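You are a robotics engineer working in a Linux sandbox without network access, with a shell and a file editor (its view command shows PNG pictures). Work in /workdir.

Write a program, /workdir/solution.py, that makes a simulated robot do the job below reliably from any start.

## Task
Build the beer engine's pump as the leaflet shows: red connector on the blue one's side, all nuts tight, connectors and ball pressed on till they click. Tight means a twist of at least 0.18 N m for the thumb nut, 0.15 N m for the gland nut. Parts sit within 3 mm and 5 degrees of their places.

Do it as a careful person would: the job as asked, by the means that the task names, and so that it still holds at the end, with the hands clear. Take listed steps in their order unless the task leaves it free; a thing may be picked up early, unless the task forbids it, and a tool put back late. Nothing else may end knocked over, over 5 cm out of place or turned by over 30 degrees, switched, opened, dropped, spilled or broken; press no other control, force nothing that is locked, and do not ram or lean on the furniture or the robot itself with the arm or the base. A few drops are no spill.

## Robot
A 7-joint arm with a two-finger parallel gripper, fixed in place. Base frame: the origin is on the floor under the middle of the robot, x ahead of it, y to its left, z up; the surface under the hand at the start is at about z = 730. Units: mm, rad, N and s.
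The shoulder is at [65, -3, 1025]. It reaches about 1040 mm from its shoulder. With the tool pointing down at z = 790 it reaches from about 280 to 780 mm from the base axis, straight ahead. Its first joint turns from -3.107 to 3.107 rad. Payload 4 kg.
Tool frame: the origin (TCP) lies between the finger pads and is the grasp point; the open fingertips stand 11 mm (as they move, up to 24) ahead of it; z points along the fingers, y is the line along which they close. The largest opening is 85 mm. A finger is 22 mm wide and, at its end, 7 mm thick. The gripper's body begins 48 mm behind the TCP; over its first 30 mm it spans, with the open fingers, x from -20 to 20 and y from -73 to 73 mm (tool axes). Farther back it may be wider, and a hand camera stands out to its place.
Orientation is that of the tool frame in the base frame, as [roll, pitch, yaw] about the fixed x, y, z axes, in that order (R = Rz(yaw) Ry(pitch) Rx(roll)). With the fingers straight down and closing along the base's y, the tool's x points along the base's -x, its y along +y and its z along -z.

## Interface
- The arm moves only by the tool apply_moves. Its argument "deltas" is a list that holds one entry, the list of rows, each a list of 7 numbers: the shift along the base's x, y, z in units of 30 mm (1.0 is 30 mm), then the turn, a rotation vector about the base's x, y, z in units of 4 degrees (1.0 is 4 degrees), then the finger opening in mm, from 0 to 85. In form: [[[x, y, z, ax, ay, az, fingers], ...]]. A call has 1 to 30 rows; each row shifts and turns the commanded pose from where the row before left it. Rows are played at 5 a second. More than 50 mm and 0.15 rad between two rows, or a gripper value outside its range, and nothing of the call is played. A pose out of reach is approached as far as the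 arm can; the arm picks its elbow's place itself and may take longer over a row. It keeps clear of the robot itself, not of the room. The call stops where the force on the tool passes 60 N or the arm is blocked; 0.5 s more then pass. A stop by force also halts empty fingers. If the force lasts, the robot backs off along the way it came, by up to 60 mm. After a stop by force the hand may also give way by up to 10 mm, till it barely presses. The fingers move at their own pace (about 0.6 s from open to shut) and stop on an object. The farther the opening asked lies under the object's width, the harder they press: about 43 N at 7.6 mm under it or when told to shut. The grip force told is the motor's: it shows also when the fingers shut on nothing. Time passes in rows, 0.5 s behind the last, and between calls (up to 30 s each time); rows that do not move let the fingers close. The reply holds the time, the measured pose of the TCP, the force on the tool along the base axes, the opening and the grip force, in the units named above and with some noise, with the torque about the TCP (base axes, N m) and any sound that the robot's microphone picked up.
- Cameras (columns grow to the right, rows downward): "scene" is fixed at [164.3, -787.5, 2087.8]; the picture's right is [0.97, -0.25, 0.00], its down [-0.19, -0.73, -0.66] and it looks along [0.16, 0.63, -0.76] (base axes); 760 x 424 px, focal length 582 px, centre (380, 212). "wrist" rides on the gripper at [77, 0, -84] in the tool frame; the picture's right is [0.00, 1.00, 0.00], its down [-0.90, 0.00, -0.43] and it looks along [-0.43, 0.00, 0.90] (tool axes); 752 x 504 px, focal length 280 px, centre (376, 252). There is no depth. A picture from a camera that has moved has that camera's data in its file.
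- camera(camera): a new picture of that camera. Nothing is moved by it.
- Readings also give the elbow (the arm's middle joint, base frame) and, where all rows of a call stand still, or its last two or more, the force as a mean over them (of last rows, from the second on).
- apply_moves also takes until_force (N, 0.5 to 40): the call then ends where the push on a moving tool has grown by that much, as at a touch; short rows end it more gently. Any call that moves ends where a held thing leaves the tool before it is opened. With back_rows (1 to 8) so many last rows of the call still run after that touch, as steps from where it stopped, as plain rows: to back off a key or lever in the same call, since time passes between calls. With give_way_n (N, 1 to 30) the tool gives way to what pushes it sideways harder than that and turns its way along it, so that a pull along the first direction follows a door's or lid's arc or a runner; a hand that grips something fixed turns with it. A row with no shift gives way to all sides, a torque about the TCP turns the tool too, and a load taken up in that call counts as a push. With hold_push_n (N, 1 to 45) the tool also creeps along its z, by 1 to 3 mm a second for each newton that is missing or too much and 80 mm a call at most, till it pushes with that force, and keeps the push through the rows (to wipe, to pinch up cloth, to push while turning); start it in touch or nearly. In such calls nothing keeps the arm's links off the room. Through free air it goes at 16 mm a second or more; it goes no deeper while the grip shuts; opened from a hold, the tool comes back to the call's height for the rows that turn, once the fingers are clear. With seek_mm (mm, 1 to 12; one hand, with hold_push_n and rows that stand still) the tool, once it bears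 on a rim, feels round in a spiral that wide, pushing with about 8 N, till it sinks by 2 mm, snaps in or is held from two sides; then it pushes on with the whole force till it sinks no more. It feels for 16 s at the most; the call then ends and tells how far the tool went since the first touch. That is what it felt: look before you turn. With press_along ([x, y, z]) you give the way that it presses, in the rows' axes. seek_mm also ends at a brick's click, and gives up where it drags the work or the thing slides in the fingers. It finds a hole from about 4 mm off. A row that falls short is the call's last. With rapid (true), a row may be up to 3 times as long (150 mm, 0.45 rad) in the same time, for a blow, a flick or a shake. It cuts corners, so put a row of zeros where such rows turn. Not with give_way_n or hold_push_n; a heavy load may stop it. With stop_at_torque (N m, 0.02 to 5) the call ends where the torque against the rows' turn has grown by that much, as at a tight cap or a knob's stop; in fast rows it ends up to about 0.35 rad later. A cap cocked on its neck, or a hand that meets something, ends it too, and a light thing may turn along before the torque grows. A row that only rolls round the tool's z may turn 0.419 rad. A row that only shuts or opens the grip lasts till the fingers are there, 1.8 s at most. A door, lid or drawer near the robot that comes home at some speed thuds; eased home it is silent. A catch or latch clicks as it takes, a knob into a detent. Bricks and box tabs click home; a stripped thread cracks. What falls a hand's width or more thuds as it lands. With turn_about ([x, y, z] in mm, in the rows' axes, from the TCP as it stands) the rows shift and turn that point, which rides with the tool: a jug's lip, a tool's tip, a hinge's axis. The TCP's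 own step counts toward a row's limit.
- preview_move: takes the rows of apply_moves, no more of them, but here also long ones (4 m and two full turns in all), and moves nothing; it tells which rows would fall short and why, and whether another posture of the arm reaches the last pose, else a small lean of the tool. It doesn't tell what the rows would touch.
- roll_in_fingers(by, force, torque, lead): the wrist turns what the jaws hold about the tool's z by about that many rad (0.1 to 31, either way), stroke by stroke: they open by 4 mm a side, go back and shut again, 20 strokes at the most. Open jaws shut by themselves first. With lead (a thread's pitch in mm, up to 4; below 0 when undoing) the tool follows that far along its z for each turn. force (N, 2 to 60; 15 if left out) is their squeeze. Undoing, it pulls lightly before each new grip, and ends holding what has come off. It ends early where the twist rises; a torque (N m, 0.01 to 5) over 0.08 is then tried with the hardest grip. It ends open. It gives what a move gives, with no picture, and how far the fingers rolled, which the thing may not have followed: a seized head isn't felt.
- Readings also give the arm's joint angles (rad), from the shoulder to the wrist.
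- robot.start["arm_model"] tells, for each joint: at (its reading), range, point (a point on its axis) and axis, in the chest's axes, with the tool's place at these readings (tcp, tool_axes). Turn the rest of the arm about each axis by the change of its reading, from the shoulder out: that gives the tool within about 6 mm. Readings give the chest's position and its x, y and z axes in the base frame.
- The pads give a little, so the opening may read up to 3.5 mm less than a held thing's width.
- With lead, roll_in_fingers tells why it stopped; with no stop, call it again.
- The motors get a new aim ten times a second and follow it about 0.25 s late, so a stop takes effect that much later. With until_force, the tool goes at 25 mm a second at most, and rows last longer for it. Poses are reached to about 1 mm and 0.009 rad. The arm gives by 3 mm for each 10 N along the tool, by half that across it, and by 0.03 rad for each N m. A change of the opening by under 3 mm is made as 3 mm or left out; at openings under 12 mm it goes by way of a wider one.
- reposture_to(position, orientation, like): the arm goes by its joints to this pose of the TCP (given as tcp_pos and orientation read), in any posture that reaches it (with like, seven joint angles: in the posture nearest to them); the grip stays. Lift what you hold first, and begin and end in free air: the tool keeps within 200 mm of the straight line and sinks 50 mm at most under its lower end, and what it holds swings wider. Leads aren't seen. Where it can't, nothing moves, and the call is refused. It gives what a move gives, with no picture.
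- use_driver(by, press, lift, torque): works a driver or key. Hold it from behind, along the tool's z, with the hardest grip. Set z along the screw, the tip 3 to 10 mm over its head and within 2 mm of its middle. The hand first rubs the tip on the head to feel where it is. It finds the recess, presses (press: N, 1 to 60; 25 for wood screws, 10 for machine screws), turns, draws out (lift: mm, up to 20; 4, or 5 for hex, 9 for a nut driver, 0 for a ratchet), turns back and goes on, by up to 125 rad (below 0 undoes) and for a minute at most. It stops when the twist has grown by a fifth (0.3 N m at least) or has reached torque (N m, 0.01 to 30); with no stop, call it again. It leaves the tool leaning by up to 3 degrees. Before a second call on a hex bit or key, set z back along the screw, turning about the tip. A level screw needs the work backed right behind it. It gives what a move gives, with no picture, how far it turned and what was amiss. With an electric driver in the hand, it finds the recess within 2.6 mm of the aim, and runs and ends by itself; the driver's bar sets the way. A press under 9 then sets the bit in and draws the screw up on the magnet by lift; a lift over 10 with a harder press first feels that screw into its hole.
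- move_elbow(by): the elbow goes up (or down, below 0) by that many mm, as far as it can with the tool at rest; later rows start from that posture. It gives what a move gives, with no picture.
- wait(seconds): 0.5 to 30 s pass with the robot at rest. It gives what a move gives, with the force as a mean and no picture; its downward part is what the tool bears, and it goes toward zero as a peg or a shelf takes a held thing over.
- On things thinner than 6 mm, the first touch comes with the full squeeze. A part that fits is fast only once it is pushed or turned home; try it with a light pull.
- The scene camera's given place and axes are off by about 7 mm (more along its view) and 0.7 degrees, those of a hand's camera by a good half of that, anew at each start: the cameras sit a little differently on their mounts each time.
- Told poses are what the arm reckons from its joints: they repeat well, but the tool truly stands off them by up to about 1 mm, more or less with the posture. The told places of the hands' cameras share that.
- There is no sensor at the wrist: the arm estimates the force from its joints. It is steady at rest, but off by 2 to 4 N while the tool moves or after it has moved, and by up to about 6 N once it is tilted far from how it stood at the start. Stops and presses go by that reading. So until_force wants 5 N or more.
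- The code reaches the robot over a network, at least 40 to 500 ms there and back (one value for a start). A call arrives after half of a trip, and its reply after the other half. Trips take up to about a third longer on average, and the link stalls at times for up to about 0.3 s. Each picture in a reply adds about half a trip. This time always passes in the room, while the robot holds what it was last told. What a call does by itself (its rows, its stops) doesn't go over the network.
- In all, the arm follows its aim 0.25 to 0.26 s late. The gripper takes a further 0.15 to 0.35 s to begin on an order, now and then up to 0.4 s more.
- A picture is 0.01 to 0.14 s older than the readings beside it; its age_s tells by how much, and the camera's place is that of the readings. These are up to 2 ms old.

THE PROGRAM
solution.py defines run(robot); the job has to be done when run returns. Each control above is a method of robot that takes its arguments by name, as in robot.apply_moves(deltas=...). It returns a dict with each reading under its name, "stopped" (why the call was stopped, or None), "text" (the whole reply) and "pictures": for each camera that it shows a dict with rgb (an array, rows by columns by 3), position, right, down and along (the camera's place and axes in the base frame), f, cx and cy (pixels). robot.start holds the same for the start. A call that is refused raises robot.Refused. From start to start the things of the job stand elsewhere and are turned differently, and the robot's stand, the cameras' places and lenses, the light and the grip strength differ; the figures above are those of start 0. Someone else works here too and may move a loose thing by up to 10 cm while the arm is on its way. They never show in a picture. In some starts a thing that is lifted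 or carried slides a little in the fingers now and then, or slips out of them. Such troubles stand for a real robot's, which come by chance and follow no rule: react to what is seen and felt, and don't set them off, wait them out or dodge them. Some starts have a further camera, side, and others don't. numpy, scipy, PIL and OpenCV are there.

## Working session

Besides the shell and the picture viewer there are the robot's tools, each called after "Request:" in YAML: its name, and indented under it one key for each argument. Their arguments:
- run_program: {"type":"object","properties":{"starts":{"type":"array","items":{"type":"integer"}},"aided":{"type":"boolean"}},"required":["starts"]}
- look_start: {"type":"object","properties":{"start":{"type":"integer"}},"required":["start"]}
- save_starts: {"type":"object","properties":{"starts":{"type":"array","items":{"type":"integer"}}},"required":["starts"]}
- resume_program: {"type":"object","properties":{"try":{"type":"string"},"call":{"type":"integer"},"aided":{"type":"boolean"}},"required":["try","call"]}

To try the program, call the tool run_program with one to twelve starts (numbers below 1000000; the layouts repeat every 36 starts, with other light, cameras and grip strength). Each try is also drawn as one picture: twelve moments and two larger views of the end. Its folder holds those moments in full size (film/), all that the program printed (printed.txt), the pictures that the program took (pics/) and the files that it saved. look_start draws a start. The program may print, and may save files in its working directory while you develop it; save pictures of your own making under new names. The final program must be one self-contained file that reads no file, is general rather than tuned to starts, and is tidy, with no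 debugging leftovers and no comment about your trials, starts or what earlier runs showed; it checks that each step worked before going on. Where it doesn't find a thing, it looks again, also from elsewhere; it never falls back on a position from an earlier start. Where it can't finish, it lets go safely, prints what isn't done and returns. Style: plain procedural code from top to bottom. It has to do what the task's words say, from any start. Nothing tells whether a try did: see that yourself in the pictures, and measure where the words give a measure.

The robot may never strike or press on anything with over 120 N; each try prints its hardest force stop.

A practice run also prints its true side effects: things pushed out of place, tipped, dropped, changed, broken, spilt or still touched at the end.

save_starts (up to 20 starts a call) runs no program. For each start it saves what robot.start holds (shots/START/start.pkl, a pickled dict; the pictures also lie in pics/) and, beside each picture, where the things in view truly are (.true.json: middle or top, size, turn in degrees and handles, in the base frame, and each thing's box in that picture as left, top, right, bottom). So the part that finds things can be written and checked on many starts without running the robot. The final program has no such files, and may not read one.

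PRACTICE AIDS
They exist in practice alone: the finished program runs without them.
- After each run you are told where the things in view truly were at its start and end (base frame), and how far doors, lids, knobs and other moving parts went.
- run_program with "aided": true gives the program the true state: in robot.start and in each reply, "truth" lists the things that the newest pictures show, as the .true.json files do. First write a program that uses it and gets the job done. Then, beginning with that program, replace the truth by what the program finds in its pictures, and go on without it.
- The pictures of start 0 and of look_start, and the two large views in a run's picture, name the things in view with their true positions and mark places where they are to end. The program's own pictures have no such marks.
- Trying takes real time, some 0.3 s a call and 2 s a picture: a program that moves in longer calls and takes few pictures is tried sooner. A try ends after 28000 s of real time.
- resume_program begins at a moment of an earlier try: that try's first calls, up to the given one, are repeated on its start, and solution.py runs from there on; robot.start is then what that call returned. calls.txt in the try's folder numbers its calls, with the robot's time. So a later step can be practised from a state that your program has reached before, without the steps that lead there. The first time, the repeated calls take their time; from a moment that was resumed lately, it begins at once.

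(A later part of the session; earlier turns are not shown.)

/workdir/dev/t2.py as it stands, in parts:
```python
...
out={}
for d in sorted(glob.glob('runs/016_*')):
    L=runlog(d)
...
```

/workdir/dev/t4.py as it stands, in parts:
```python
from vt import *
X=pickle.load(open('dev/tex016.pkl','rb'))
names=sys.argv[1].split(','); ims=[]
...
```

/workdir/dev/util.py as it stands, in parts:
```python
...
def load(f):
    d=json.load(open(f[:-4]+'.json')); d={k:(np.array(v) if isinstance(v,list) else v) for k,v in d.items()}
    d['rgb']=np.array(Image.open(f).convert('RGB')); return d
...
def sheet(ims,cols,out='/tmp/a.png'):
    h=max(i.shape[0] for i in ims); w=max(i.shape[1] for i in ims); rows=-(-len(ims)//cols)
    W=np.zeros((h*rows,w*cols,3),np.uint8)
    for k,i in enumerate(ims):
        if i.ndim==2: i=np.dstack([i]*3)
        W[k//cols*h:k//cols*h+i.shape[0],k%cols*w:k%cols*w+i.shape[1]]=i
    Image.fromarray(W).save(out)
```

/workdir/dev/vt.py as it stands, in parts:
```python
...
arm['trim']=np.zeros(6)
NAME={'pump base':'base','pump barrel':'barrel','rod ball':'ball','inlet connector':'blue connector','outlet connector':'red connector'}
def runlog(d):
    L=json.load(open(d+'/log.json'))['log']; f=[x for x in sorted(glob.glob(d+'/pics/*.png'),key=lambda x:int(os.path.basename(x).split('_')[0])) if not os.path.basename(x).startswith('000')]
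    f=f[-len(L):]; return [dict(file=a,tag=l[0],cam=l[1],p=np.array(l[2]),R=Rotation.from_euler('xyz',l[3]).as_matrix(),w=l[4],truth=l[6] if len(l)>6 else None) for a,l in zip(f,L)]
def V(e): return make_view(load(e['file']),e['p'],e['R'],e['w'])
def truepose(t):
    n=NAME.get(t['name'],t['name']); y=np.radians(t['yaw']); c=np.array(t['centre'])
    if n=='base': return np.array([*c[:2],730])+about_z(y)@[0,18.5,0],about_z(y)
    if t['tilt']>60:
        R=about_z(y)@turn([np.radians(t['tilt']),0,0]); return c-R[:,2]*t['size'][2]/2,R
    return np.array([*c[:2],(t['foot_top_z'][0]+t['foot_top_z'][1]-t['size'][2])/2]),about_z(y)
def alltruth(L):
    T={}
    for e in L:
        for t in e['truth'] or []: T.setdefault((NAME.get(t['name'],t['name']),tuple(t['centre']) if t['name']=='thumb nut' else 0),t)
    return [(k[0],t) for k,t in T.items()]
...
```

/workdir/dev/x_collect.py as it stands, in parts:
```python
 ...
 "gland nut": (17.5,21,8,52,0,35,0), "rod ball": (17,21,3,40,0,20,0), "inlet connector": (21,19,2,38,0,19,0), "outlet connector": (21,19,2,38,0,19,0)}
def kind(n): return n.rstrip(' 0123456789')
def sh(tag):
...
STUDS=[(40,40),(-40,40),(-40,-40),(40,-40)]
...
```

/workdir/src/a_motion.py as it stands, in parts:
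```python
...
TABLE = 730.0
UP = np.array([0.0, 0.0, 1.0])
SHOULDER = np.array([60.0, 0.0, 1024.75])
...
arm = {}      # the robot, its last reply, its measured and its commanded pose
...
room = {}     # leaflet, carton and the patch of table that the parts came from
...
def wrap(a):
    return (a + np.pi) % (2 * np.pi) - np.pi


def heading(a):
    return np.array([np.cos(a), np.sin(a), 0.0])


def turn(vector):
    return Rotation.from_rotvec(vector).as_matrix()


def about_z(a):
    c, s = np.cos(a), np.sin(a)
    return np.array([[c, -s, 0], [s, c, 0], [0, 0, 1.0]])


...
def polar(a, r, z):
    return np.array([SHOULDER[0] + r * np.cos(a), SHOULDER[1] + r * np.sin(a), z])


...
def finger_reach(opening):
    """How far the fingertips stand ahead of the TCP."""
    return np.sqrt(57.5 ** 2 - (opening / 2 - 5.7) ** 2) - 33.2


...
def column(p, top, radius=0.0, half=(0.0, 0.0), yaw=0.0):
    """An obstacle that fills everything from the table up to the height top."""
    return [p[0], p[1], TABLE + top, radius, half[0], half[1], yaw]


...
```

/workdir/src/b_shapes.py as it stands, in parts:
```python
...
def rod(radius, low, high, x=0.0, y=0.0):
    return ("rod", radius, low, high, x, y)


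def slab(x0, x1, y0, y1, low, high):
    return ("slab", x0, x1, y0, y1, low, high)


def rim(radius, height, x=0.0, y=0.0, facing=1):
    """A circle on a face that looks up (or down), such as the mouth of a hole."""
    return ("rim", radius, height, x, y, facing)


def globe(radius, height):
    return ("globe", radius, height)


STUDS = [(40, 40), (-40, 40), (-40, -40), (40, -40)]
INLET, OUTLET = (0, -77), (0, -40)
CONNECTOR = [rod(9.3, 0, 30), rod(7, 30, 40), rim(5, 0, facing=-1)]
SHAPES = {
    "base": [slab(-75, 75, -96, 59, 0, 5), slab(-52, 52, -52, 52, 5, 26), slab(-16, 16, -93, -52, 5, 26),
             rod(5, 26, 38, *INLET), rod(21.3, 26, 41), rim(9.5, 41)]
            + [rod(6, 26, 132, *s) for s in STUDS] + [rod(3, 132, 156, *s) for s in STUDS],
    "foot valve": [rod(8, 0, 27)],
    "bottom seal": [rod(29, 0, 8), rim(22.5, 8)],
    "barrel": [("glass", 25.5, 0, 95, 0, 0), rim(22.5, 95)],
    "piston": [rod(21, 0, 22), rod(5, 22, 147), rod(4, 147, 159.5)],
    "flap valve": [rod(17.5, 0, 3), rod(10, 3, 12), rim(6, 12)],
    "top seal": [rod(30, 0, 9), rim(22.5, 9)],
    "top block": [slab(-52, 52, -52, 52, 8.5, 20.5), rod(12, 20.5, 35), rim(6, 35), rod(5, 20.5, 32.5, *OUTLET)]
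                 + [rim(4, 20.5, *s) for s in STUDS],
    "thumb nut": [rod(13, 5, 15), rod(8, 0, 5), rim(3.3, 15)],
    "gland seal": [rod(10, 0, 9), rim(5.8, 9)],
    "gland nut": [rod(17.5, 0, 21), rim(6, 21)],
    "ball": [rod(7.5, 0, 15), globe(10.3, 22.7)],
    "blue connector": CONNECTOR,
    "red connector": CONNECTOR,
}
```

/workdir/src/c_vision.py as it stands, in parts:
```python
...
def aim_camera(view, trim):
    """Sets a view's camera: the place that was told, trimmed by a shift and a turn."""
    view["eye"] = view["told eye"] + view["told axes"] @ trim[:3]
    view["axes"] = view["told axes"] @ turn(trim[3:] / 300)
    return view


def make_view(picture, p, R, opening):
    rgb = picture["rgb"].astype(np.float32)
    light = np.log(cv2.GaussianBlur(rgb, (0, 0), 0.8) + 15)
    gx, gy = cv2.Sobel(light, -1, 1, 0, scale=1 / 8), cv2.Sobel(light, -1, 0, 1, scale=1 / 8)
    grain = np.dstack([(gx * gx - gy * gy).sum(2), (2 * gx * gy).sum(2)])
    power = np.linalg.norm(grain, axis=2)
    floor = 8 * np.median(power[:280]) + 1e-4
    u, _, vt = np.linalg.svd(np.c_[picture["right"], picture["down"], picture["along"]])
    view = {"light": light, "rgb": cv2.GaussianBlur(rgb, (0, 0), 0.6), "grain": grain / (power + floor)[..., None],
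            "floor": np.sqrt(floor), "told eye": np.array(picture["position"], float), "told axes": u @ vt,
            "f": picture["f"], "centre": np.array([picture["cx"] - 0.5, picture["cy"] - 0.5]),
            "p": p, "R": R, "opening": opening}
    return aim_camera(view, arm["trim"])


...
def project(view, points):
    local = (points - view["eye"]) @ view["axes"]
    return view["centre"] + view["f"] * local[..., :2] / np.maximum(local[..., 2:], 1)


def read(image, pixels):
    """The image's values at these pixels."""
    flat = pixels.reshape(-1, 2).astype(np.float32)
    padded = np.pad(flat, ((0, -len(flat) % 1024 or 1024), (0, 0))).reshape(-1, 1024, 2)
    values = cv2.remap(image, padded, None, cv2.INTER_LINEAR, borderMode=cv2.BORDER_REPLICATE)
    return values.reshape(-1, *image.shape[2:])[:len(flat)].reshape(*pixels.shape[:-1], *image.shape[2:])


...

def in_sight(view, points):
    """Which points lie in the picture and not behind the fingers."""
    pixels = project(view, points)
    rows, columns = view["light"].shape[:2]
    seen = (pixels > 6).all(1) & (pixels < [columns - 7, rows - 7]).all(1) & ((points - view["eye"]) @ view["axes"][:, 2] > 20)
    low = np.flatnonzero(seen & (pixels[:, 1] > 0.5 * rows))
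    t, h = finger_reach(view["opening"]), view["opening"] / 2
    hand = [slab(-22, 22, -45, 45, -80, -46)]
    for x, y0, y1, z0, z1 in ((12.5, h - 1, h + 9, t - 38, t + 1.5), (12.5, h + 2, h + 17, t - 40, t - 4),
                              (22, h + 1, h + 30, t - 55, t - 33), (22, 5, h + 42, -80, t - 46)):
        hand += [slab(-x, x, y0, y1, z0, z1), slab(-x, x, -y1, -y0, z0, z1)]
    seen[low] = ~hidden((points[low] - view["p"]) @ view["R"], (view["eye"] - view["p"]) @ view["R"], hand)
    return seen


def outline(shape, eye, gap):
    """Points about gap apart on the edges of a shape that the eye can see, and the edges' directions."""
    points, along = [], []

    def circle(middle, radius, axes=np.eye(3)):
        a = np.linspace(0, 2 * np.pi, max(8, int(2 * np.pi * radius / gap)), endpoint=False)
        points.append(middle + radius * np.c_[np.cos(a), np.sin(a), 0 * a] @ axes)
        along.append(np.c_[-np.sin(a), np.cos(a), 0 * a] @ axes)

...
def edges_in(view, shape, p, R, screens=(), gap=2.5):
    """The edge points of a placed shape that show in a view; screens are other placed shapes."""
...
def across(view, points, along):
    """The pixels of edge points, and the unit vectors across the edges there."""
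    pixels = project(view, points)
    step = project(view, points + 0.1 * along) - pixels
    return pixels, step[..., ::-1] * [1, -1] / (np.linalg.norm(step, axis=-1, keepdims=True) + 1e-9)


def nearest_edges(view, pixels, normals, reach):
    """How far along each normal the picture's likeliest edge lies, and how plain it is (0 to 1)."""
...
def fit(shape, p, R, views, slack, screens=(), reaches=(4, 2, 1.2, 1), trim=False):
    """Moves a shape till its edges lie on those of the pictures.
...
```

View /tmp/a.png

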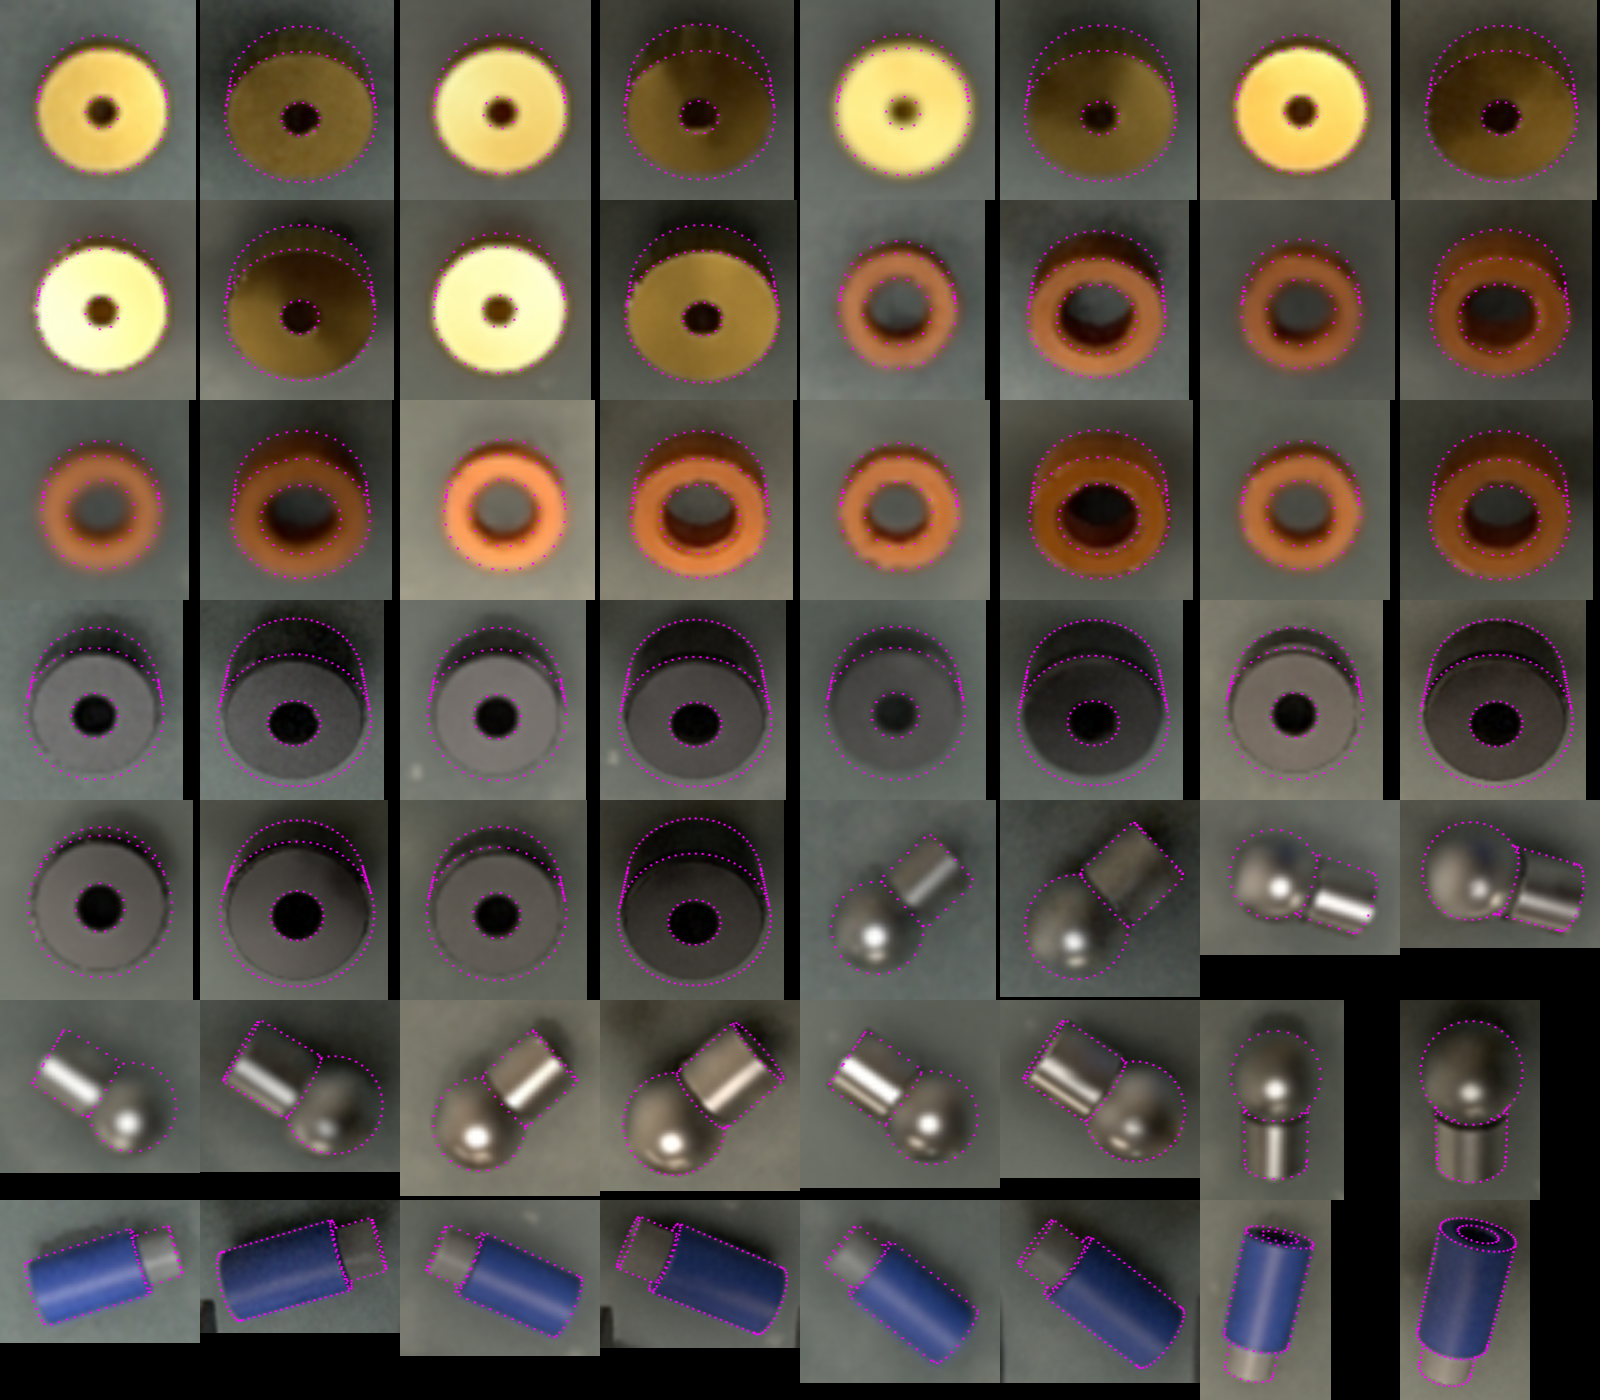

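```bash
cd /workdir && cat > dev/dims.py <<'E'
from vt import *
X=pickle.load(open('dev/tex016.pkl','rb'))
def conn(r,h,r2,H,b): return [rod(r,0,h),rod(r2,h,H),rim(b,0,facing=-1)]
F={
'base':(lambda px,py0,py1,pt,bh,bt,th,te,tt,nr,nt,ny,br,bo,bore,s,rr,sh,sr,st:[slab(-px,px,py0,py1,0,pt),slab(-bh,bh,-bh,bh,pt,bt),slab(-th,th,te,-bh,pt,tt),rod(nr,tt,nt,0,ny),rod(br,bt,bo),rim(bore,bo)]+[rod(rr,bt,sh,a*s/40,b*s/40) for a,b in STUDS]+[rod(sr,sh,st,a*s/40,b*s/40) for a,b in STUDS],[75,-96,59,5,52,26,16,-93,26,4.5,38,-77,21.3,41,9.5,40,6,132,2.7,156]),
'foot valve':(lambda r,h:[rod(r,0,h)],[8,27]),
'bottom seal':(lambda r,h,i:[rod(r,0,h),rim(i,h)],[29,8,22.5]),
'barrel':(lambda r,h,i:[('glass',r,0,h,0,0),rim(i,h)],[25.5,95,22.5]),
'piston':(lambda r,h,rr,s,tr,H:[rod(r,0,h),rod(rr,h,s),rod(tr,s,H)],[21,22,5,147,3.5,160]),
'flap valve':(lambda r,h,rr,H,b:[rod(r,0,h),rod(rr,h,H),rim(b,H)],[17.5,3,10,12,6]),
'top seal':(lambda r,h,i:[rod(r,0,h),rim(i,h)],[30,9,22.5]),
'top block':(lambda w,lo,hi,r,H,b,nr,nt,ny,hr,s:[slab(-w,w,-w,w,lo,hi),rod(r,hi,H),rim(b,H),rod(nr,hi,nt,0,ny)]+[rim(hr,hi,a*s/40,c*s/40) for a,c in STUDS],[52,8.5,20.5,12,35,6,4.5,32.5,-40,4,40]),
'thumb nut':(lambda r,lo,H,b:[rod(r,lo,H),rim(b,H)],[13,3,15,3.3]),
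'gland seal':(lambda r,h,i:[rod(r,0,h),rim(i,h)],[10,9,5.8]),
'gland nut':(lambda r,h,i:[rod(r,0,h),rim(i,h)],[17,21,6]),
'ball':(lambda r,h,R,H:[rod(r,0,h),globe(R,H)],[7.5,15,10.3,22.7]),
'blue connector':(conn,[9.3,30,7,40,5]),'red connector':(conn,[9.3,30,7,40,5])}
import inspect
D={n:np.array(v[1],float) for n,v in F.items()}; D0={n:v.copy() for n,v in D.items()}
INV={v:k for k,v in NAME.items()}; inst=[]; TR={}
for d in sorted(glob.glob('runs/016_*')):
    L=runlog(d); TR[d]=X[d][:6].copy(); T=dict(alltruth(L)); p,R=truepose(T['base'])
    inst.append(dict(d=d,n='base',V=[V(e) for e in L if e['tag']=='base'],p=p,R=R,p0=p,R0=R))
    for i,e in enumerate(L[:-1]):
        if e['tag'].endswith('look') and L[i+1]['tag'].endswith('hover'):
            m=e['tag'][:-5].rstrip(' 0123456789'); c=[t for t in L[i+1]['truth'] if t['name']==m]
            if not c: continue
            t=min(c,key=lambda t:np.linalg.norm(np.array(t['centre'][:2])-L[i+1]['p'][:2]))
            if not any(u['centre']==t['centre'] for u in e['truth']): continue
            p,R=truepose(t); inst.append(dict(d=d,n=NAME.get(m,m),V=[V(e),V(L[i+1])],p=p,R=R,p0=p,R0=R))
for I in inst:
    for v in I['V']: del v['grain']; v['light']=np.zeros((504,752),bool)
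idx={}; k=0
for key,n in [(d,6) for d in TR]+[(n,len(D[n])) for n in D]+[(i,3) for i in range(len(inst))]: idx[key]=np.arange(k,k+n); k+=n
for it,reach in enumerate((3,2,1.5,1.2,1,1,1,1)):
    H=np.zeros((k,k)); g=np.zeros(k); tot=[]
    for i,I in enumerate(inst):
        f=F[I['n']][0]; dm=D[I['n']]
        for v in I['V']:
            aim_camera(v,TR[I['d']]); pts,al=edges_in(v,f(*dm),I['p'],I['R'])
            if len(pts)<6: continue
            px,nm=across(v,pts@I['R'].T+I['p'],al@I['R'].T); off,pl=nearest_edges(v,px,nm,reach); J=[]
            dd=lambda P,e:((project(v,P)-px)*nm).sum(1)/e
            W=pts@I['R'].T+I['p']
            for e in np.eye(6): aim_camera(v,TR[I['d']]+1e-3*e); J.append(dd(W,1e-3))
            aim_camera(v,TR[I['d']])
            for e in np.eye(len(dm)):
                for eps in (1e-5,-1e-5,None):
                    if eps is None: J.append(0*off); break
                    q,_=edges_in(v,f(*(dm+eps*e)),I['p'],I['R'])
                    if len(q)==len(pts) and abs(q-pts).max()<1e-3: J.append(dd(q@I['R'].T+I['p'],eps)); break
            J+=[dd(W+[1e-3,0,0],1e-3),dd(W+[0,1e-3,0],1e-3),dd(pts@(about_z(1e-5)@I['R']).T+I['p'],1e-3)]
            if I['n'] not in ('base','top block','ball','blue connector','red connector'): J[-1]=0*off
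            J=np.array(J); w=pl/(1+(off/(.6*reach))**2); ii=np.r_[idx[I['d']],idx[I['n']],idx[i]]
            H[np.ix_(ii,ii)]+=(J*w)@J.T; g[ii]+=(J*w)@off; tot.append(np.mean(pl*np.exp(-.5*(off/.9)**2)))
    H+=np.eye(k)*.5
    for n in D: g[idx[n]]+=.5*(D0[n]-D[n])
    x=np.linalg.solve(H,g)
    for d in TR: TR[d]+=x[idx[d]]
    for n in D: D[n]+=x[idx[n]]
    for i,I in enumerate(inst): u=x[idx[i]]; I['p']=I['p']+[u[0],u[1],0]; I['R']=about_z(u[2]/100)@I['R']
    print(it,np.mean(tot),abs(x).max(),flush=True)
for n in D: print(n,' '.join('%s=%.1f'%a for a in zip(inspect.signature(F[n][0]).parameters,D[n])))
for d in TR: print(d,TR[d],TR[d]-X[d][:6],[ (I['p']-I['p0'])[:2] for I in inst if I['d']==d][0],'%.2f'%np.degrees([Rotation.from_matrix(I['R']@I['R0'].T).as_rotvec()[2] for I in inst if I['d']==d][0]))
print('mean',np.mean(list(TR.values()),0),np.std(list(TR.values()),0))
pickle.dump(TR,open('dev/tr016.pkl','wb'))
E
time python dev/dims.py
```

```text
0 0.6229274580662075 3.8840243983398364
1 0.7831940914981312 1.0163865415347473
2 0.817125041616219 0.9901972419549198
3 0.829377508591461 0.7249687915234659
4 0.8345042024981131 0.7996807633666432
5 0.8370564225595549 0.8357917980560862
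6 0.8376081147020209 0.5834442841846778
7 0.8377257761945196 0.47099808181193287
base px=74.1 py0=-94.3 py1=59.0 pt=6.6 bh=51.7 bt=24.6 th=15.6 te=-92.0 tt=24.6 nr=4.6 nt=36.0 ny=-76.4 br=20.2 bo=38.4 bore=9.1 s=40.0 rr=5.7 sh=132.1 sr=2.5 st=154.8
foot valve r=7.9 h=24.3
bottom seal r=28.9 h=6.9 i=22.2
barrel r=25.0 h=94.8 i=22.0
piston r=21.4 h=20.6 rr=5.0 s=145.9 tr=3.5 H=156.8
flap valve r=17.4 h=0.8 rr=10.8 H=10.2 b=5.7
top seal r=29.5 h=8.9 i=22.9
top block w=52.1 lo=7.7 hi=20.2 r=11.9 H=33.9 b=5.6 nr=4.6 nt=30.1 ny=-39.3 hr=3.7 s=40.1
thumb nut r=12.6 lo=5.0 H=14.8 b=3.2
gland seal r=9.8 h=8.2 i=5.5
gland nut r=16.7 h=20.2 i=5.6
ball r=7.4 h=13.6 R=10.4 H=22.5
blue connector r=9.3 h=29.5 r2=6.5 H=39.4 b=6.1
red connector r=9.3 h=29.5 r2=6.3 H=39.7 b=6.5
runs/016_start38 [-2.63 -0.86  5.47 -0.96  1.29  3.04] [-0.14 -0.9   0.39 -0.64 -0.01  1.01] [ 0.41 -0.53] -0.05
runs/016_start40 [ 1.73  0.92 -0.17 -2.08 -1.06 -1.38] [-0.15  0.32 -0.21  0.19  0.41 -1.45] [0.62 0.25] 0.65
runs/016_start41 [-0.76  0.96  6.36  0.19 -0.48 -0.37] [ 0.53 -0.08  1.02  0.16 -0.48 -0.42] [-2.54 -0.07] 0.33
runs/016_start45 [1.85 0.14 1.57 1.12 1.67 0.8 ] [ 0.59 -0.22  0.25  0.03 -0.64  0.68] [-0.26 -0.17] 0.20
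runs/016_start47 [-0.35  3.46  4.44  2.05  0.27 -0.85] [ 0.13  0.22 -0.5   0.17 -0.07 -0.75] [-1.68 -1.17] -0.28
runs/016_start52 [-0.83  1.18 -3.    0.39  1.47 -4.08] [ 0.23  0.01 -0.44 -0.04  0.32 -1.99] [-1.6   1.53] 0.92
runs/016_start58 [-1.64 -1.99 -3.38  2.08  0.94 -0.7 ] [ 0.12  0.62 -0.43  0.39 -0.1   0.07] [0.35 0.73] 0.50
runs/016_start60 [ 0.58  0.19 -6.6   1.7   1.26 -0.51] [-0.14 -0.25  0.41 -0.16  0.04  0.22] [-0.37  0.52] -0.02
runs/016_start61 [-2.81  2.48 10.78  1.8   1.94  0.42] [-0.18  0.39  0.18  0.42  0.22 -0.59] [-0.46  1.75] 0.65
runs/016_start65 [ 2.8  -0.05  1.78  0.53  0.49  1.03] [ 0.37  0.15  0.16  0.21 -0.26 -0.2 ] [0.25 0.73] -0.22
runs/016_start67 [ 1.59  2.2  -1.9   1.13  1.38 -0.14] [-0.25 -0.54 -0.67 -0.59  0.72 -1.96] [0.52 0.67] 0.27
runs/016_start71 [ 1.54  1.83 -0.35  0.3  -1.26 -0.02] [ 0.15  0.06  0.35  0.1  -0.22  0.5 ] [-0.55  0.41] -0.33
mean [ 0.09  0.87  1.25  0.69  0.66 -0.23] [1.79 1.45 4.66 1.2  1.03 1.6 ]
real	1m12.790s
user	1m10.095s
sys	0m2.800s
```

```bash
cd /workdir && python - <<'E'
s=open('src/b_shapes.py').read()
s=s[:s.index('STUDS =')]+'''STUDS = [(40, 40), (-40, 40), (-40, -40), (40, -40)]
INLET, OUTLET = (0, -76.5), (0, -39.5)
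CONNECTOR = [rod(9.3, 0, 29.5), rod(6.4, 29.5, 39.6), rim(5.5, 0, facing=-1)]
SHAPES = {
    "base": [slab(-74.1, 74.1, -94.3, 59, 0, 6.6), slab(-51.7, 51.7, -51.7, 51.7, 6.6, 24.6),
             slab(-15.6, 15.6, -92, -51.7, 6.6, 24.6), rod(4.6, 24.6, 36, *INLET), rod(20.2, 24.6, 38.4), rim(9.1, 38.4)]
            + [rod(5.7, 24.6, 132.1, *s) for s in STUDS] + [rod(2.5, 132.1, 154.8, *s) for s in STUDS],
    "foot valve": [rod(7.9, 1.5, 25.5)],
    "bottom seal": [rod(28.9, 0, 7.2), rim(22.2, 7.2)],
    "barrel": [("glass", 25.0, 0, 94.8, 0, 0), rim(22, 94.8)],
    "piston": [rod(21.4, 0, 20.6), rod(5, 20.6, 146.3), rod(3.5, 146.3, 157.5)],
    "flap valve": [rod(17.4, 0, 1.5), rod(10.8, 1.5, 10.6), rim(5.7, 10.6)],
    "top seal": [rod(29.5, 0, 8.9), rim(22.9, 8.9)],
    "top block": [slab(-52.1, 52.1, -52.1, 52.1, 7.7, 20.2), rod(11.9, 20.2, 33.9), rim(5.6, 33.9),
                  rod(4.6, 20.2, 30.5, *OUTLET)] + [rim(3.7, 20.2, *s) for s in STUDS],
    "thumb nut": [rod(12.6, 3, 14.8), rim(3.2, 14.8)],
    "gland seal": [rod(9.8, 0, 8.4), rim(5.5, 8.4)],
    "gland nut": [rod(16.7, 0, 20.2), rim(5.6, 20.2)],
    "ball": [rod(7.4, 0, 13.6), globe(10.4, 22.5)],
    "blue connector": CONNECTOR,
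    "red connector": CONNECTOR,
}
'''
open('src/b_shapes.py','w').write(s)
E
cat > dev/t5.py <<'E'
from vt import *
TR=pickle.load(open('dev/tr016.pkl','rb')); ims=[]
for s in sys.argv[1:]:
  d='runs/016_start'+s; L=runlog(d); arm['trim']=TR[d]; B=[V(e) for e in L if e['tag'] in ('first','base','survey')]
  for h in (8,):
    g=np.stack(np.meshgrid(np.arange(-100,1100,1.5),np.arange(-600,900,1.5),[730.+h]),-1)[:,:,0]
    S=[];W=[]
    for v in B:
        uv=project(v,g); im=read(v['rgb'],uv); ok=(uv[...,0]>3)&(uv[...,0]<748)&(uv[...,1]>3)&((uv[...,1]<290)|((abs(uv[...,0]-376)<90)&(uv[...,1]<420)))&((g-v['eye'])@v['axes'][:,2]>50)
        w=ok*((v['eye'][2]-730)/np.linalg.norm(g-v['eye'],axis=2))**4; S.append(im*w[...,None]); W.append(w)
    im=sum(S)/(sum(W)[...,None]+1e-6); ims.append((255*(im/255)**.8).astype(np.uint8)[::-1])
sheet(ims,2)
E
python dev/t5.py 58 60
```

```text
(no output)
```

View /tmp/a.png

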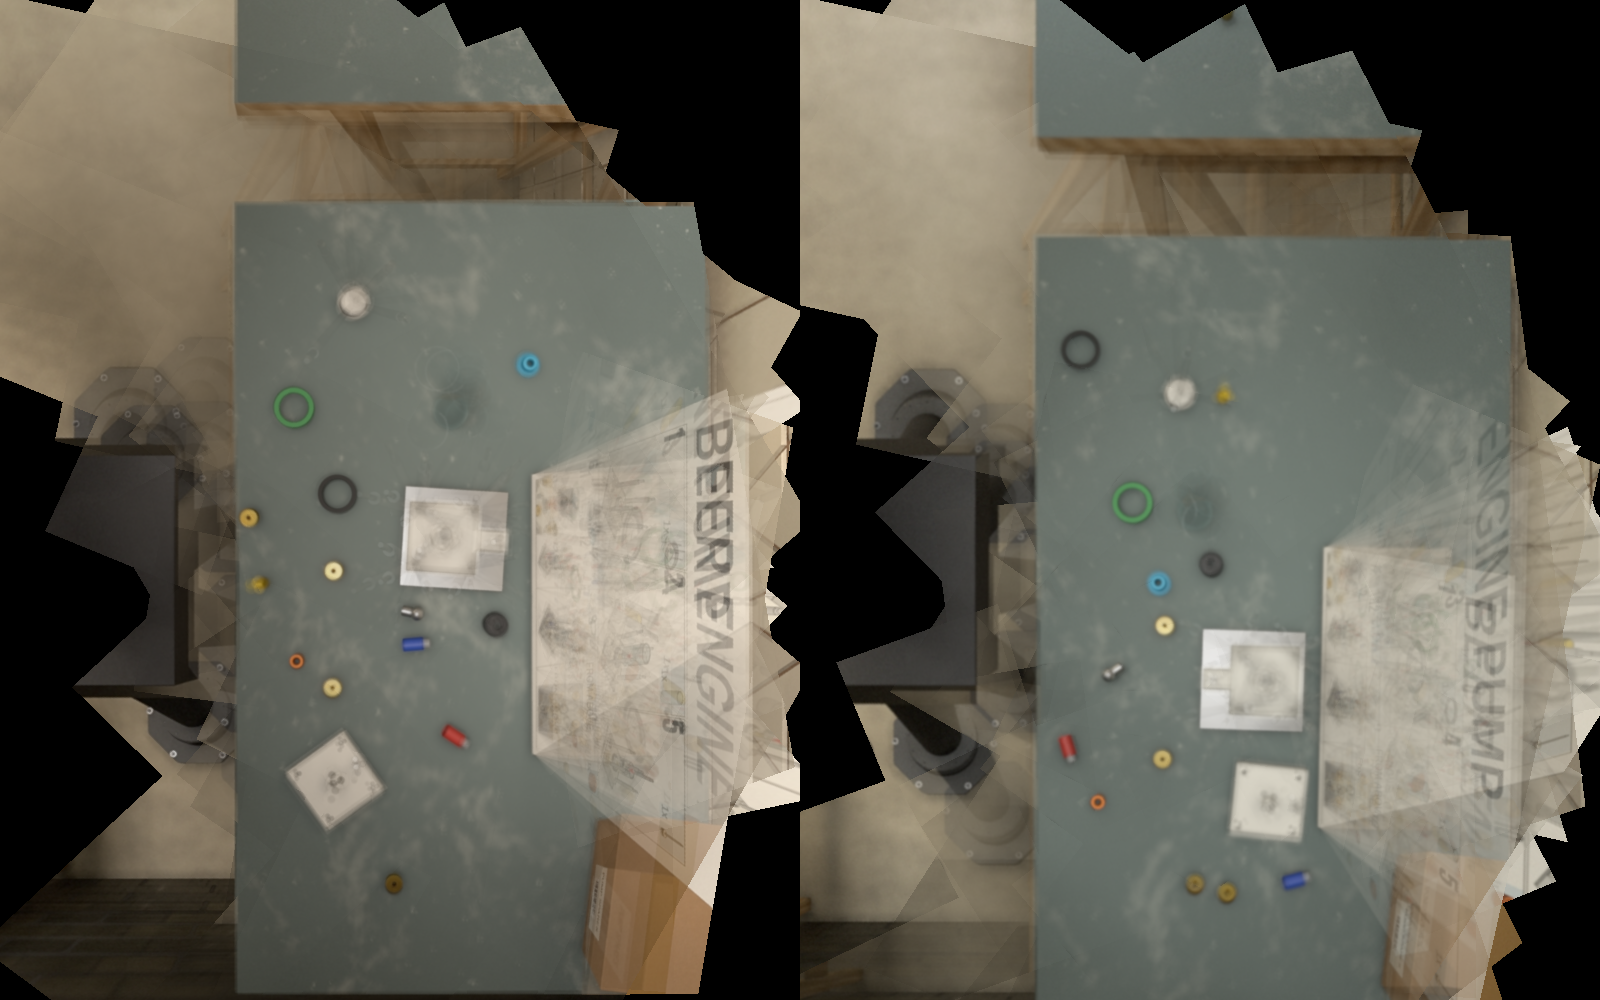

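```bash
cd /workdir && cat > dev/t6.py <<'E'
from vt import *
TR=pickle.load(open('dev/tr016.pkl','rb')); S={}
PR={'base':(38,24.6),'foot valve':(3,25),'bottom seal':(25.5,7),'barrel':(12,10),'piston':(14,20),'flap valve':(13,3),'top seal':(26,9),'top block':(26,20),'thumb nut':(8,15),'gland seal':(7.6,8),'gland nut':(11,20),'ball':(4,10),'blue connector':(4,12),'red connector':(4,12)}
A=np.linspace(0,6.28,12,endpoint=False); ring=np.c_[np.cos(A),np.sin(A),0*A]
def abl(x): return np.stack([x[...,0]-x[...,1],x[...,2]-x[...,1],x.mean(-1)],-1)
for d in sorted(TR):
  L=runlog(d); arm['trim']=TR[d]; E=[e for e in L if e['tag'] in ('first','base','survey')]; B=[V(e) for e in E]; T=alltruth(E)
  out=[]
  for n,t in T:
    if n not in PR: continue
    c=np.array([*t['centre'][:2],730.]) if n!='base' else truepose(t)[0]
    for v in B:
        P=c+ring*PR[n][0]+UP*PR[n][1]; Q=c+ring*(max(t['size'][:2])*.75+15)
        if in_sight(v,P).all() and in_sight(v,Q).all() and np.linalg.norm(c-v['eye'])<600: out.append((n,np.median(read(v['light'],project(v,P)),0),np.median(read(v['light'],project(v,Q)),0)))
  tab=np.median([o[2] for o in out],0); print(d,np.exp(tab)-15,'floor %.3f'%B[0]['floor'])
  for n,a,b in out: S.setdefault(n,[]).append(abl(a-tab)); S.setdefault('table',[]).append(abl(b-tab))
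for n,v in S.items(): print('%-15s'%n,len(v),*[np.percentile(np.array(v)[:,k],[3,20,50,80,97]) for k in range(3)])
E
python dev/t6.py; python - <<'E'
import sys; sys.path.insert(0,'/workdir/dev')
import json,glob,numpy as np
for s in range(36):
    T={}
    for f in glob.glob(f'/workdir/shots/{s}/pics/*.true.json'):
        for t in json.load(open(f))['things']: T[t['name'],tuple(t['centre'])]=t
    if s==0: print(set(k[0] for k in T))
E
```

```text
runs/016_start38 [110.89 120.43 110.09] floor 0.066
runs/016_start40 [ 97.25 108.08 101.81] floor 0.083
runs/016_start41 [150.11 154.77 137.74] floor 0.047
runs/016_start45 [83.48 86.98 75.36] floor 0.043
runs/016_start47 [ 90.78 102.38  96.93] floor 0.082
runs/016_start52 [86.33 91.87 83.6 ] floor 0.058
runs/016_start58 [90.24 94.54 85.37] floor 0.051
runs/016_start60 [89.63 98.28 90.8 ] floor 0.049
runs/016_start61 [101.43 110.52 102.23] floor 0.097
runs/016_start65 [ 94.89 101.76  92.28] floor 0.055
runs/016_start67 [107.33 113.52 101.78] floor 0.050
runs/016_start71 [116.81 116.53  98.82] floor 0.051
base            119 [0.03 0.09 0.1  0.11 0.11] [-0.02 -0.01 -0.01 -0.    0.1 ] [0.41 0.48 0.58 0.69 0.74]
table           1551 [-0.02 -0.01 -0.    0.01  0.02] [-0.01 -0.    0.    0.    0.01] [-0.17 -0.07  0.    0.07  0.14]
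foot valve      107 [0.07 0.21 0.24 0.26 0.26] [-1.52 -1.33 -1.13 -0.83 -0.59] [-0.03  0.09  0.18  0.28  0.41]
bottom seal     71 [0.07 0.08 0.09 0.1  0.1 ] [-0.    0.01  0.01  0.02  0.02] [-0.81 -0.77 -0.71 -0.63 -0.57]
barrel          100 [-0.08 -0.08 -0.06 -0.04  0.02] [-0.02 -0.    0.01  0.01  0.02] [-0.37 -0.28 -0.21 -0.14 -0.04]
piston          87 [0.1  0.1  0.11 0.11 0.12] [-0.02 -0.02 -0.01 -0.01 -0.  ] [0.48 0.55 0.61 0.66 0.75]
flap valve      105 [-0.67 -0.63 -0.6  -0.54 -0.46] [0.21 0.22 0.22 0.23 0.24] [-0.05  0.04  0.09  0.17  0.23]
top seal        70 [-0.56 -0.53 -0.49 -0.45 -0.4 ] [-0.5  -0.47 -0.44 -0.42 -0.38] [-0.25 -0.19 -0.12 -0.04 -0.  ]
top block       62 [0.03 0.09 0.1  0.11 0.11] [-0.02 -0.01 -0.01  0.    0.11] [0.47 0.55 0.65 0.71 0.76]
gland seal      98 [0.35 0.5  0.56 0.6  0.63] [-0.69 -0.59 -0.51 -0.42 -0.32] [-0.18 -0.08  0.03  0.11  0.18]
thumb nut       386 [0.04 0.28 0.32 0.35 0.37] [-0.84 -0.78 -0.73 -0.61  0.03] [-1.06 -0.71 -0.29  0.31  0.84]
gland nut       102 [0.07 0.08 0.09 0.1  0.11] [0.03 0.03 0.04 0.05 0.07] [-0.89 -0.77 -0.57 -0.38 -0.04]
ball            102 [0.08 0.09 0.1  0.11 0.14] [-0.05 -0.03 -0.01  0.01  0.04] [-0.57 -0.35 -0.1   0.06  0.16]
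blue connector  110 [-0.32 -0.26 -0.16 -0.11 -0.09] [0.6  0.65 0.69 0.77 0.81] [-0.28 -0.21 -0.11 -0.02  0.08]
red connector   32 [0.79 0.94 1.07 1.18 1.23] [-0.08 -0.08 -0.05 -0.03 -0.01] [-0.47 -0.33 -0.24 -0.14  0.1 ]
{'thumb nut', 'pump base', 'top seal', 'top block', 'inlet connector', 'outlet connector', 'pump barrel', 'bottom seal', 'rod ball', 'gland nut', 'foot valve', 'piston', 'gland seal'}
```

```bash
cd /workdir && cat >> src/b_shapes.py <<'E'

# Colours against the bench top, as logarithms: red over green, blue over green and brightness,
# then how much each of the three varies.
WHITE = (0.09, 0, 0.6, 0.06, 0.09, 0.22)
COLOURS = {
    "bench": (0, 0, 0, 0.04, 0.045, 0.4), "carton": (0.45, -0.33, 0, 0.13, 0.13, 0.5),
    "paper": (0.11, -0.02, 0.45, 0.05, 0.07, 0.3), "base": WHITE, "piston": WHITE, "top block": WHITE,
    "foot valve": (0.22, -1.1, 0.1, 0.12, 0.3, 0.5), "bottom seal": (0.09, 0.01, -0.7, 0.06, 0.06, 0.3),
    "barrel": (-0.07, 0.01, -0.2, 0.03, 0.04, 0.25), "flap valve": (-0.56, 0.22, 0, 0.2, 0.1, 0.5),
    "top seal": (-0.46, -0.42, -0.15, 0.16, 0.14, 0.5), "thumb nut": (0.29, -0.62, -0.1, 0.1, 0.22, 1.0),
    "gland seal": (0.58, -0.5, -0.1, 0.14, 0.2, 0.5), "gland nut": (0.09, 0.04, -0.55, 0.04, 0.05, 0.45),
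    "ball": (0.1, -0.01, -0.15, 0.04, 0.05, 0.5), "blue connector": (-0.18, 0.68, -0.15, 0.17, 0.22, 0.5),
    "red connector": (1.0, -0.05, -0.25, 0.3, 0.14, 0.5),
}
# The ring on which a part shows its colour: inner and outer radius, height.
FACES = {
    "base": (12, 48, 24), "foot valve": (0, 6, 22), "bottom seal": (24, 27, 7), "barrel": (0, 20, 10),
    "piston": (7, 19, 20), "flap valve": (7, 15, 6), "top seal": (24.5, 28, 9), "top block": (15, 48, 20),
    "thumb nut": (5, 11, 14), "gland seal": (6.5, 9, 8), "gland nut": (7, 15, 20), "ball": (0, 7, 20),
    "blue connector": (0, 7, 16), "red connector": (0, 7, 16),
}
# How a part lies on its side: the tilt of its axis, and the height of its middle, and the middle's place on the axis.
LYING = {"ball": (1.45, 9.6, 16.5), "blue connector": (np.pi / 2, 9.3, 16), "red connector": (np.pi / 2, 9.3, 16)}
E
cat > src/d_search.py <<'E'

# ---------------------------------------------------------------- finding things

def kind_of(name):
    return name.rstrip(" 1234")


def tint(light):
    return np.stack([light[..., 0] - light[..., 1], light[..., 2] - light[..., 1], light.mean(-1)], -1)


def likeness(tints, kind):
    colour = np.array(COLOURS[kind], np.float32)
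    return np.exp(-0.5 * (((tints - room["tint"] - colour[:3]) / colour[3:]) ** 2).sum(-1))


def cells(middle, span, size, height):
    steps = np.arange(-span, span + 1, size)
    return np.stack(np.meshgrid(middle[0] + steps, middle[1] + steps, [TABLE + height]), -1)[:, :, 0].astype(np.float32)


def tints_at(views, points):
    """The colour that the views show at these points, near views counting most; far off where none shows it."""
    total, weights = np.zeros(points.shape, np.float32), np.full(points.shape[:-1], 1e-9, np.float32)
    for view in views:
        pixels = project(view, points)
        weight = read(view["clear"], pixels) * (300 / np.linalg.norm(points - view["eye"], axis=-1)) ** 5
        total += read(view["light"], pixels) * weight[..., None]
        weights += weight
    return tint(total / weights[..., None])


def best_views(views, p, count):
    """The views that show a point best."""
    seen = [view for view in views if in_sight(view, p + np.array([[8, 0, 0], [-8, 0, 0], [0, 8, 0], [0, -8, 0]])).all()]
    return sorted(seen, key=lambda view: np.linalg.norm(view["eye"] - p))[:count]


def agreement(views, shape, p, R, shifts, screens=()):
    """For each shift of a placed shape, how well the grain of the pictures runs along its edges."""
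    total, count = np.zeros(len(shifts)), 1e-9
    for view in views:
        points, along = edges_in(view, shape, p, R, screens, 4.0)
        if len(points):
            placed = points @ R.T + p
            n = across(view, placed, along @ R.T)[1]
            grain = read(view["grain"], project(view, placed + shifts[:, None]))
            total += grain[..., 0] @ (n[:, 0] ** 2 - n[:, 1] ** 2) + grain[..., 1] @ (2 * n[:, 0] * n[:, 1])
            count += len(points)
    return total / count


def paint(views, kind, p, R):
    """How well the pictures show a part's colour at this pose."""
    inner, outer, height = FACES[kind]
    points = np.array([r * heading(a) + UP * height for a in np.arange(0, 6.28, 0.3) for r in np.linspace(inner, outer, 3)])
    points = points @ R.T + p
    shares = []
    for view in views:
        seen = points[in_sight(view, points)]
        if len(seen) > 8:
            tints = tint(read(view["light"], project(view, seen)))
            glare = (tints[:, 2] > np.log(235)) * 0.6 * (kind in ("thumb nut", "piston", "top block", "base"))
            shares.append(np.maximum(likeness(tints, kind), glare).mean())
    return np.mean(shares) if shares else 0.0


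def resting(kind, spot, yaw, lying):
    """The pose of a part that stands or lies on the table at a spot."""
    spot = np.array([spot[0], spot[1], TABLE])
    if not lying:
        return spot, about_z(yaw)
    tilt, height, middle = LYING[kind]
    R = about_z(yaw) @ turn([0, tilt, 0])
    return spot + UP * height - R[:, 2] * middle, R


def refit(kind, p, R, views, slack=4.0):
    """Fits a part on the table anew. Gives its pose and how sure that is."""
    turns = 0.1 if kind in ("base", "top block") or R[2, 2] < 0.7 else 0
    p, R, share = fit(SHAPES[kind], p, R, views, [slack, slack, 0, 0, 0, turns])
    return p, R, share * min(1.0, 0.1 + 2.5 * paint(views, kind, p, R))


def peaks(score, count, apart):
    score = score.copy()
    for _ in range(count):
        row, col = np.unravel_index(score.argmax(), score.shape)
        if score[row, col] > 0.03:
            yield row, col
        cv2.circle(score, (int(col), int(row)), int(apart), -1.0, -1)


def search(kind, views, middle, span, count=4, layers=None):
    """Where the views show a part of this kind within span of middle: (sureness, p, R), the surest first."""
    inner, outer, height = FACES[kind]
    height = 10 if height < 15 or kind in LYING else 20
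    layers = {} if layers is None else layers
    if height not in layers:
        layers[height] = tints_at(views, cells(middle, span, 2.5, height))
    grid = cells(middle, span, 2.5, 0)
    big = kind in ("base", "top block")
    out = np.linalg.norm(cells([0, 0], 125 if big else 50, 2.5, 0)[..., :2], axis=2)
    face, around = (out >= inner - 1) & (out <= outer + 1), abs(out - (2.3 * outer if big else outer + 16)) < 4
    score = cv2.filter2D(likeness(layers[height], kind), -1, face / face.sum() - around / around.sum())
    score *= np.sqrt(np.maximum(cv2.filter2D(likeness(layers[height], "bench"), -1, around / around.sum()), 0))
    shifts = cells([0, 0], 18 if big else 10, 3 if big else 2, -TABLE).reshape(-1, 3)
    found = []
    for row, col in peaks(score, count, max(outer, 20) / 2.5):
        spot = grid[row, col]
        near = best_views(views, spot + UP * height, 4)
        poses = [resting(kind, spot, yaw, False) for yaw in (np.arange(0, 6.28, 0.12) if big else [0])]
        poses += [resting(kind, spot, yaw, True) for yaw in np.arange(0, 6.28, 0.26) if kind in LYING]
        scores = np.array([agreement(near[:3], SHAPES[kind], p, R, shifts) for p, R in poses])
        fits = [refit(kind, poses[i][0] + shifts[scores[i].argmax()], poses[i][1], near)
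                for i in np.argsort(-scores.max(1))[:4]]
        p, R, sure = max(fits, key=lambda one: one[2])
        if all(np.linalg.norm(p - other[1]) > 15 for other in found):
            found.append((sure, p, R))
    return sorted(found, key=lambda one: -one[0])


def learn_bench(views):
    """The bench top's colour is the commonest one in front of the robot."""
    points = np.array([polar(a, r, TABLE) for a in np.arange(-0.1, 1.0, 0.03) for r in range(380, 680, 15)])
    tints = tints_at(views, points)
    alike = (abs(tints[:, None] - tints) < [0.02, 0.02, 0.2]).all(2)
    room["tint"] = np.median(tints[alike[alike.sum(1).argmax()]], 0)


def map_room(views):
    """Finds the bench's outline, and the leaflet and the carton on it."""
    grid = cells([600, 200], 800, 5, 0)
    tints = tints_at(views, grid)
    bench = cv2.morphologyEx((likeness(tints, "bench") > 0.3).astype(np.uint8), cv2.MORPH_OPEN, np.ones((3, 3)))
    _, labels = cv2.connectedComponents(bench)
    ahead = labels[(bench > 0) & (np.linalg.norm(grid[..., :2] - [450, 200], axis=2) < 250)]
    bench = labels == np.bincount(ahead).argmax()
    hull = cv2.convexHull(cv2.findNonZero(bench.astype(np.uint8)))
    inside = cv2.fillConvexPoly(np.zeros(bench.shape, np.uint8), hull, 1)
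    room["outline"] = np.ascontiguousarray(grid[hull[:, 0, 1], hull[:, 0, 0], :2])
    paper = likeness(tints, "paper").astype(np.float32)
    offsets = cells([0, 0], 260, 5, 0)
    best = (0.0,)
    for yaw in np.arange(-0.6, 1.6, 0.02):
        deep, side = offsets @ heading(yaw), abs(offsets @ heading(yaw + np.pi / 2))
        sheet = (deep > 0) & (deep < 30) & (side < 210)
        front = (deep > -22) & (deep < -4) & (side < 210) | (deep > -22) & (deep < 8) & (side > 222) & (side < 255)
        score = (cv2.filter2D(paper * inside, -1, sheet / sheet.sum())
                 * cv2.filter2D(bench.astype(np.float32), -1, front / front.sum()))
        if score.max() > best[0]:
            best = (score.max(), grid.reshape(-1, 3)[score.argmax()], yaw)
    room["columns"] = []
    if best[0] > 0.15:
        _, foot, yaw = best
        room["columns"] = [column(foot + heading(yaw) * (deep + 100), 2 * deep + 30, 0, (103, 222), yaw)
                           for deep in range(0, 135, 15)]
    brown = cv2.morphologyEx((likeness(tints, "carton") > 0.3).astype(np.uint8), cv2.MORPH_OPEN, np.ones((9, 9)))
    count, labels = cv2.connectedComponents(brown)
    for label in range(1, count):
        if (cv2.erode(inside, np.ones((5, 5))) * (labels == label)).sum() > 30:
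            middle, size, degrees = cv2.minAreaRect(np.ascontiguousarray(grid[labels == label][:, :2]))
            room["columns"].append(column(middle, 105, 8, np.array(size) / 2, np.radians(degrees)))
    return best
E
python - <<'E'
s=open('/workdir/src/c_vision.py').read()
s=s.replace('''            "p": p, "R": R, "opening": opening}
    return aim_camera(view, arm["trim"])
''','''            "clear": np.zeros(rgb.shape[:2], np.float32)}
    aim_camera(view, arm["trim"])
    view["clear"][6:-6, 6:-6] = 1
    t, h = finger_reach(opening), opening / 2
    for x, y0, y1, z0, z1 in ((12.5, h - 1, h + 9, t - 38, t + 1.5), (12.5, h + 2, h + 17, t - 40, t - 4),
                              (22, h + 1, h + 30, t - 55, t - 33), (22, 5, h + 42, -80, t - 46), (22, 0, 45, -80, -46)):
        for side in (1, -1):
            corners = np.array([[a, side * b, c] for a in (x, -x) for b in (y0, y1) for c in (z0, z1)])
            cv2.fillConvexPoly(view["clear"], cv2.convexHull(project(view, corners @ R.T + p).astype(np.int32)), 0)
    return view
''')
a=s.index('def in_sight'); b=s.index('def outline')
s=s[:a]+'''def in_sight(view, points):
    """Which points lie in the picture and not under the fingers' outline."""
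    return read(view["clear"], project(view, points)) > 0.5


'''+s[b:]
s=s.replace('''    return view["centre"] + view["f"] * local[..., :2] / np.maximum(local[..., 2:], 1)''','''    return view["centre"] + view["f"] * local[..., :2] / np.maximum(local[..., 2:], 0.01)''')
s=s.replace("flat = pixels.reshape(-1, 2).astype(np.float32)","flat = np.clip(pixels.reshape(-1, 2), -9999, 9999).astype(np.float32)")
open('/workdir/src/c_vision.py','w').write(s)
E
cat > dev/t7.py <<'E'
from vt import *
TR=pickle.load(open('dev/tr016.pkl','rb')); ims=[]
for d in sorted(TR):
  L=runlog(d); arm['trim']=np.zeros(6); E=[e for e in L if e['tag'] in ('first',)]; B=[V(e) for e in E]; T=dict(alltruth(L)); t0=time.time()
  learn_bench(B); best=map_room(B); t1=time.time(); f=search('base',B,[520,200],550,5); p,R=truepose(T['base'])
  t=T['leaflet']; y=np.radians(t['yaw']); n=about_z(y)@[0,1,0]; c=np.array(t['centre']); n=n*np.sign(n@(c-SHOULDER)); e=c-n*96.5
  print(d[-7:],room['tint'],'leaf %.2f'%best[0],about_z(-best[2])@(best[1]-e)*[1,1,0],'%.2f'%wrap(best[2]-np.arctan2(n[1],n[0])),len(room['columns']),'base',['%.2f'%x[0] for x in f],f[0][1]-p,'%.3f'%Rotation.from_matrix(f[0][2]@R.T).magnitude(),'%.1f %.1f'%(t1-t0,time.time()-t1))
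  g=cells([600,200],800,4,0); im=np.clip((np.exp(tints_at(B,g)[...,2])-15)*1.3,0,255).astype(np.uint8); im=np.dstack([im]*3)
  px=lambda P:((np.array(P)-g[0,0,:2])/4).astype(np.int32)
  cv2.polylines(im,[px(room['outline'])],True,(0,255,0))
  for c in room['columns'][:1]+room['columns'][9:]: cv2.polylines(im,[px(cv2.boxPoints(((c[0],c[1]),(2*c[4],2*c[5]),np.degrees(c[6]))))],True,(255,0,0))
  ims.append(im[::-1])
sheet(ims,4)
E
python dev/t7.py
```

```text
start38 [-0.08 -0.08  4.86] leaf 0.87 [10.21  1.2  -0.  ] 0.01 9 base ['0.54', '0.29', '0.23', '0.20', '0.17'] [2.08 2.32 0.  ] 0.014 0.9 7.1Traceback (most recent call last):
  File "/workdir/dev/t7.py", line 6, in <module>
    t=T['leaflet']; y=np.radians(t['yaw']); n=about_z(y)@[0,1,0]; c=np.array(t['centre']); n=n*np.sign(n@(c-SHOULDER)); e=c-n*96.5
      ~^^^^^^^^^^^
KeyError: 'leaflet'
```

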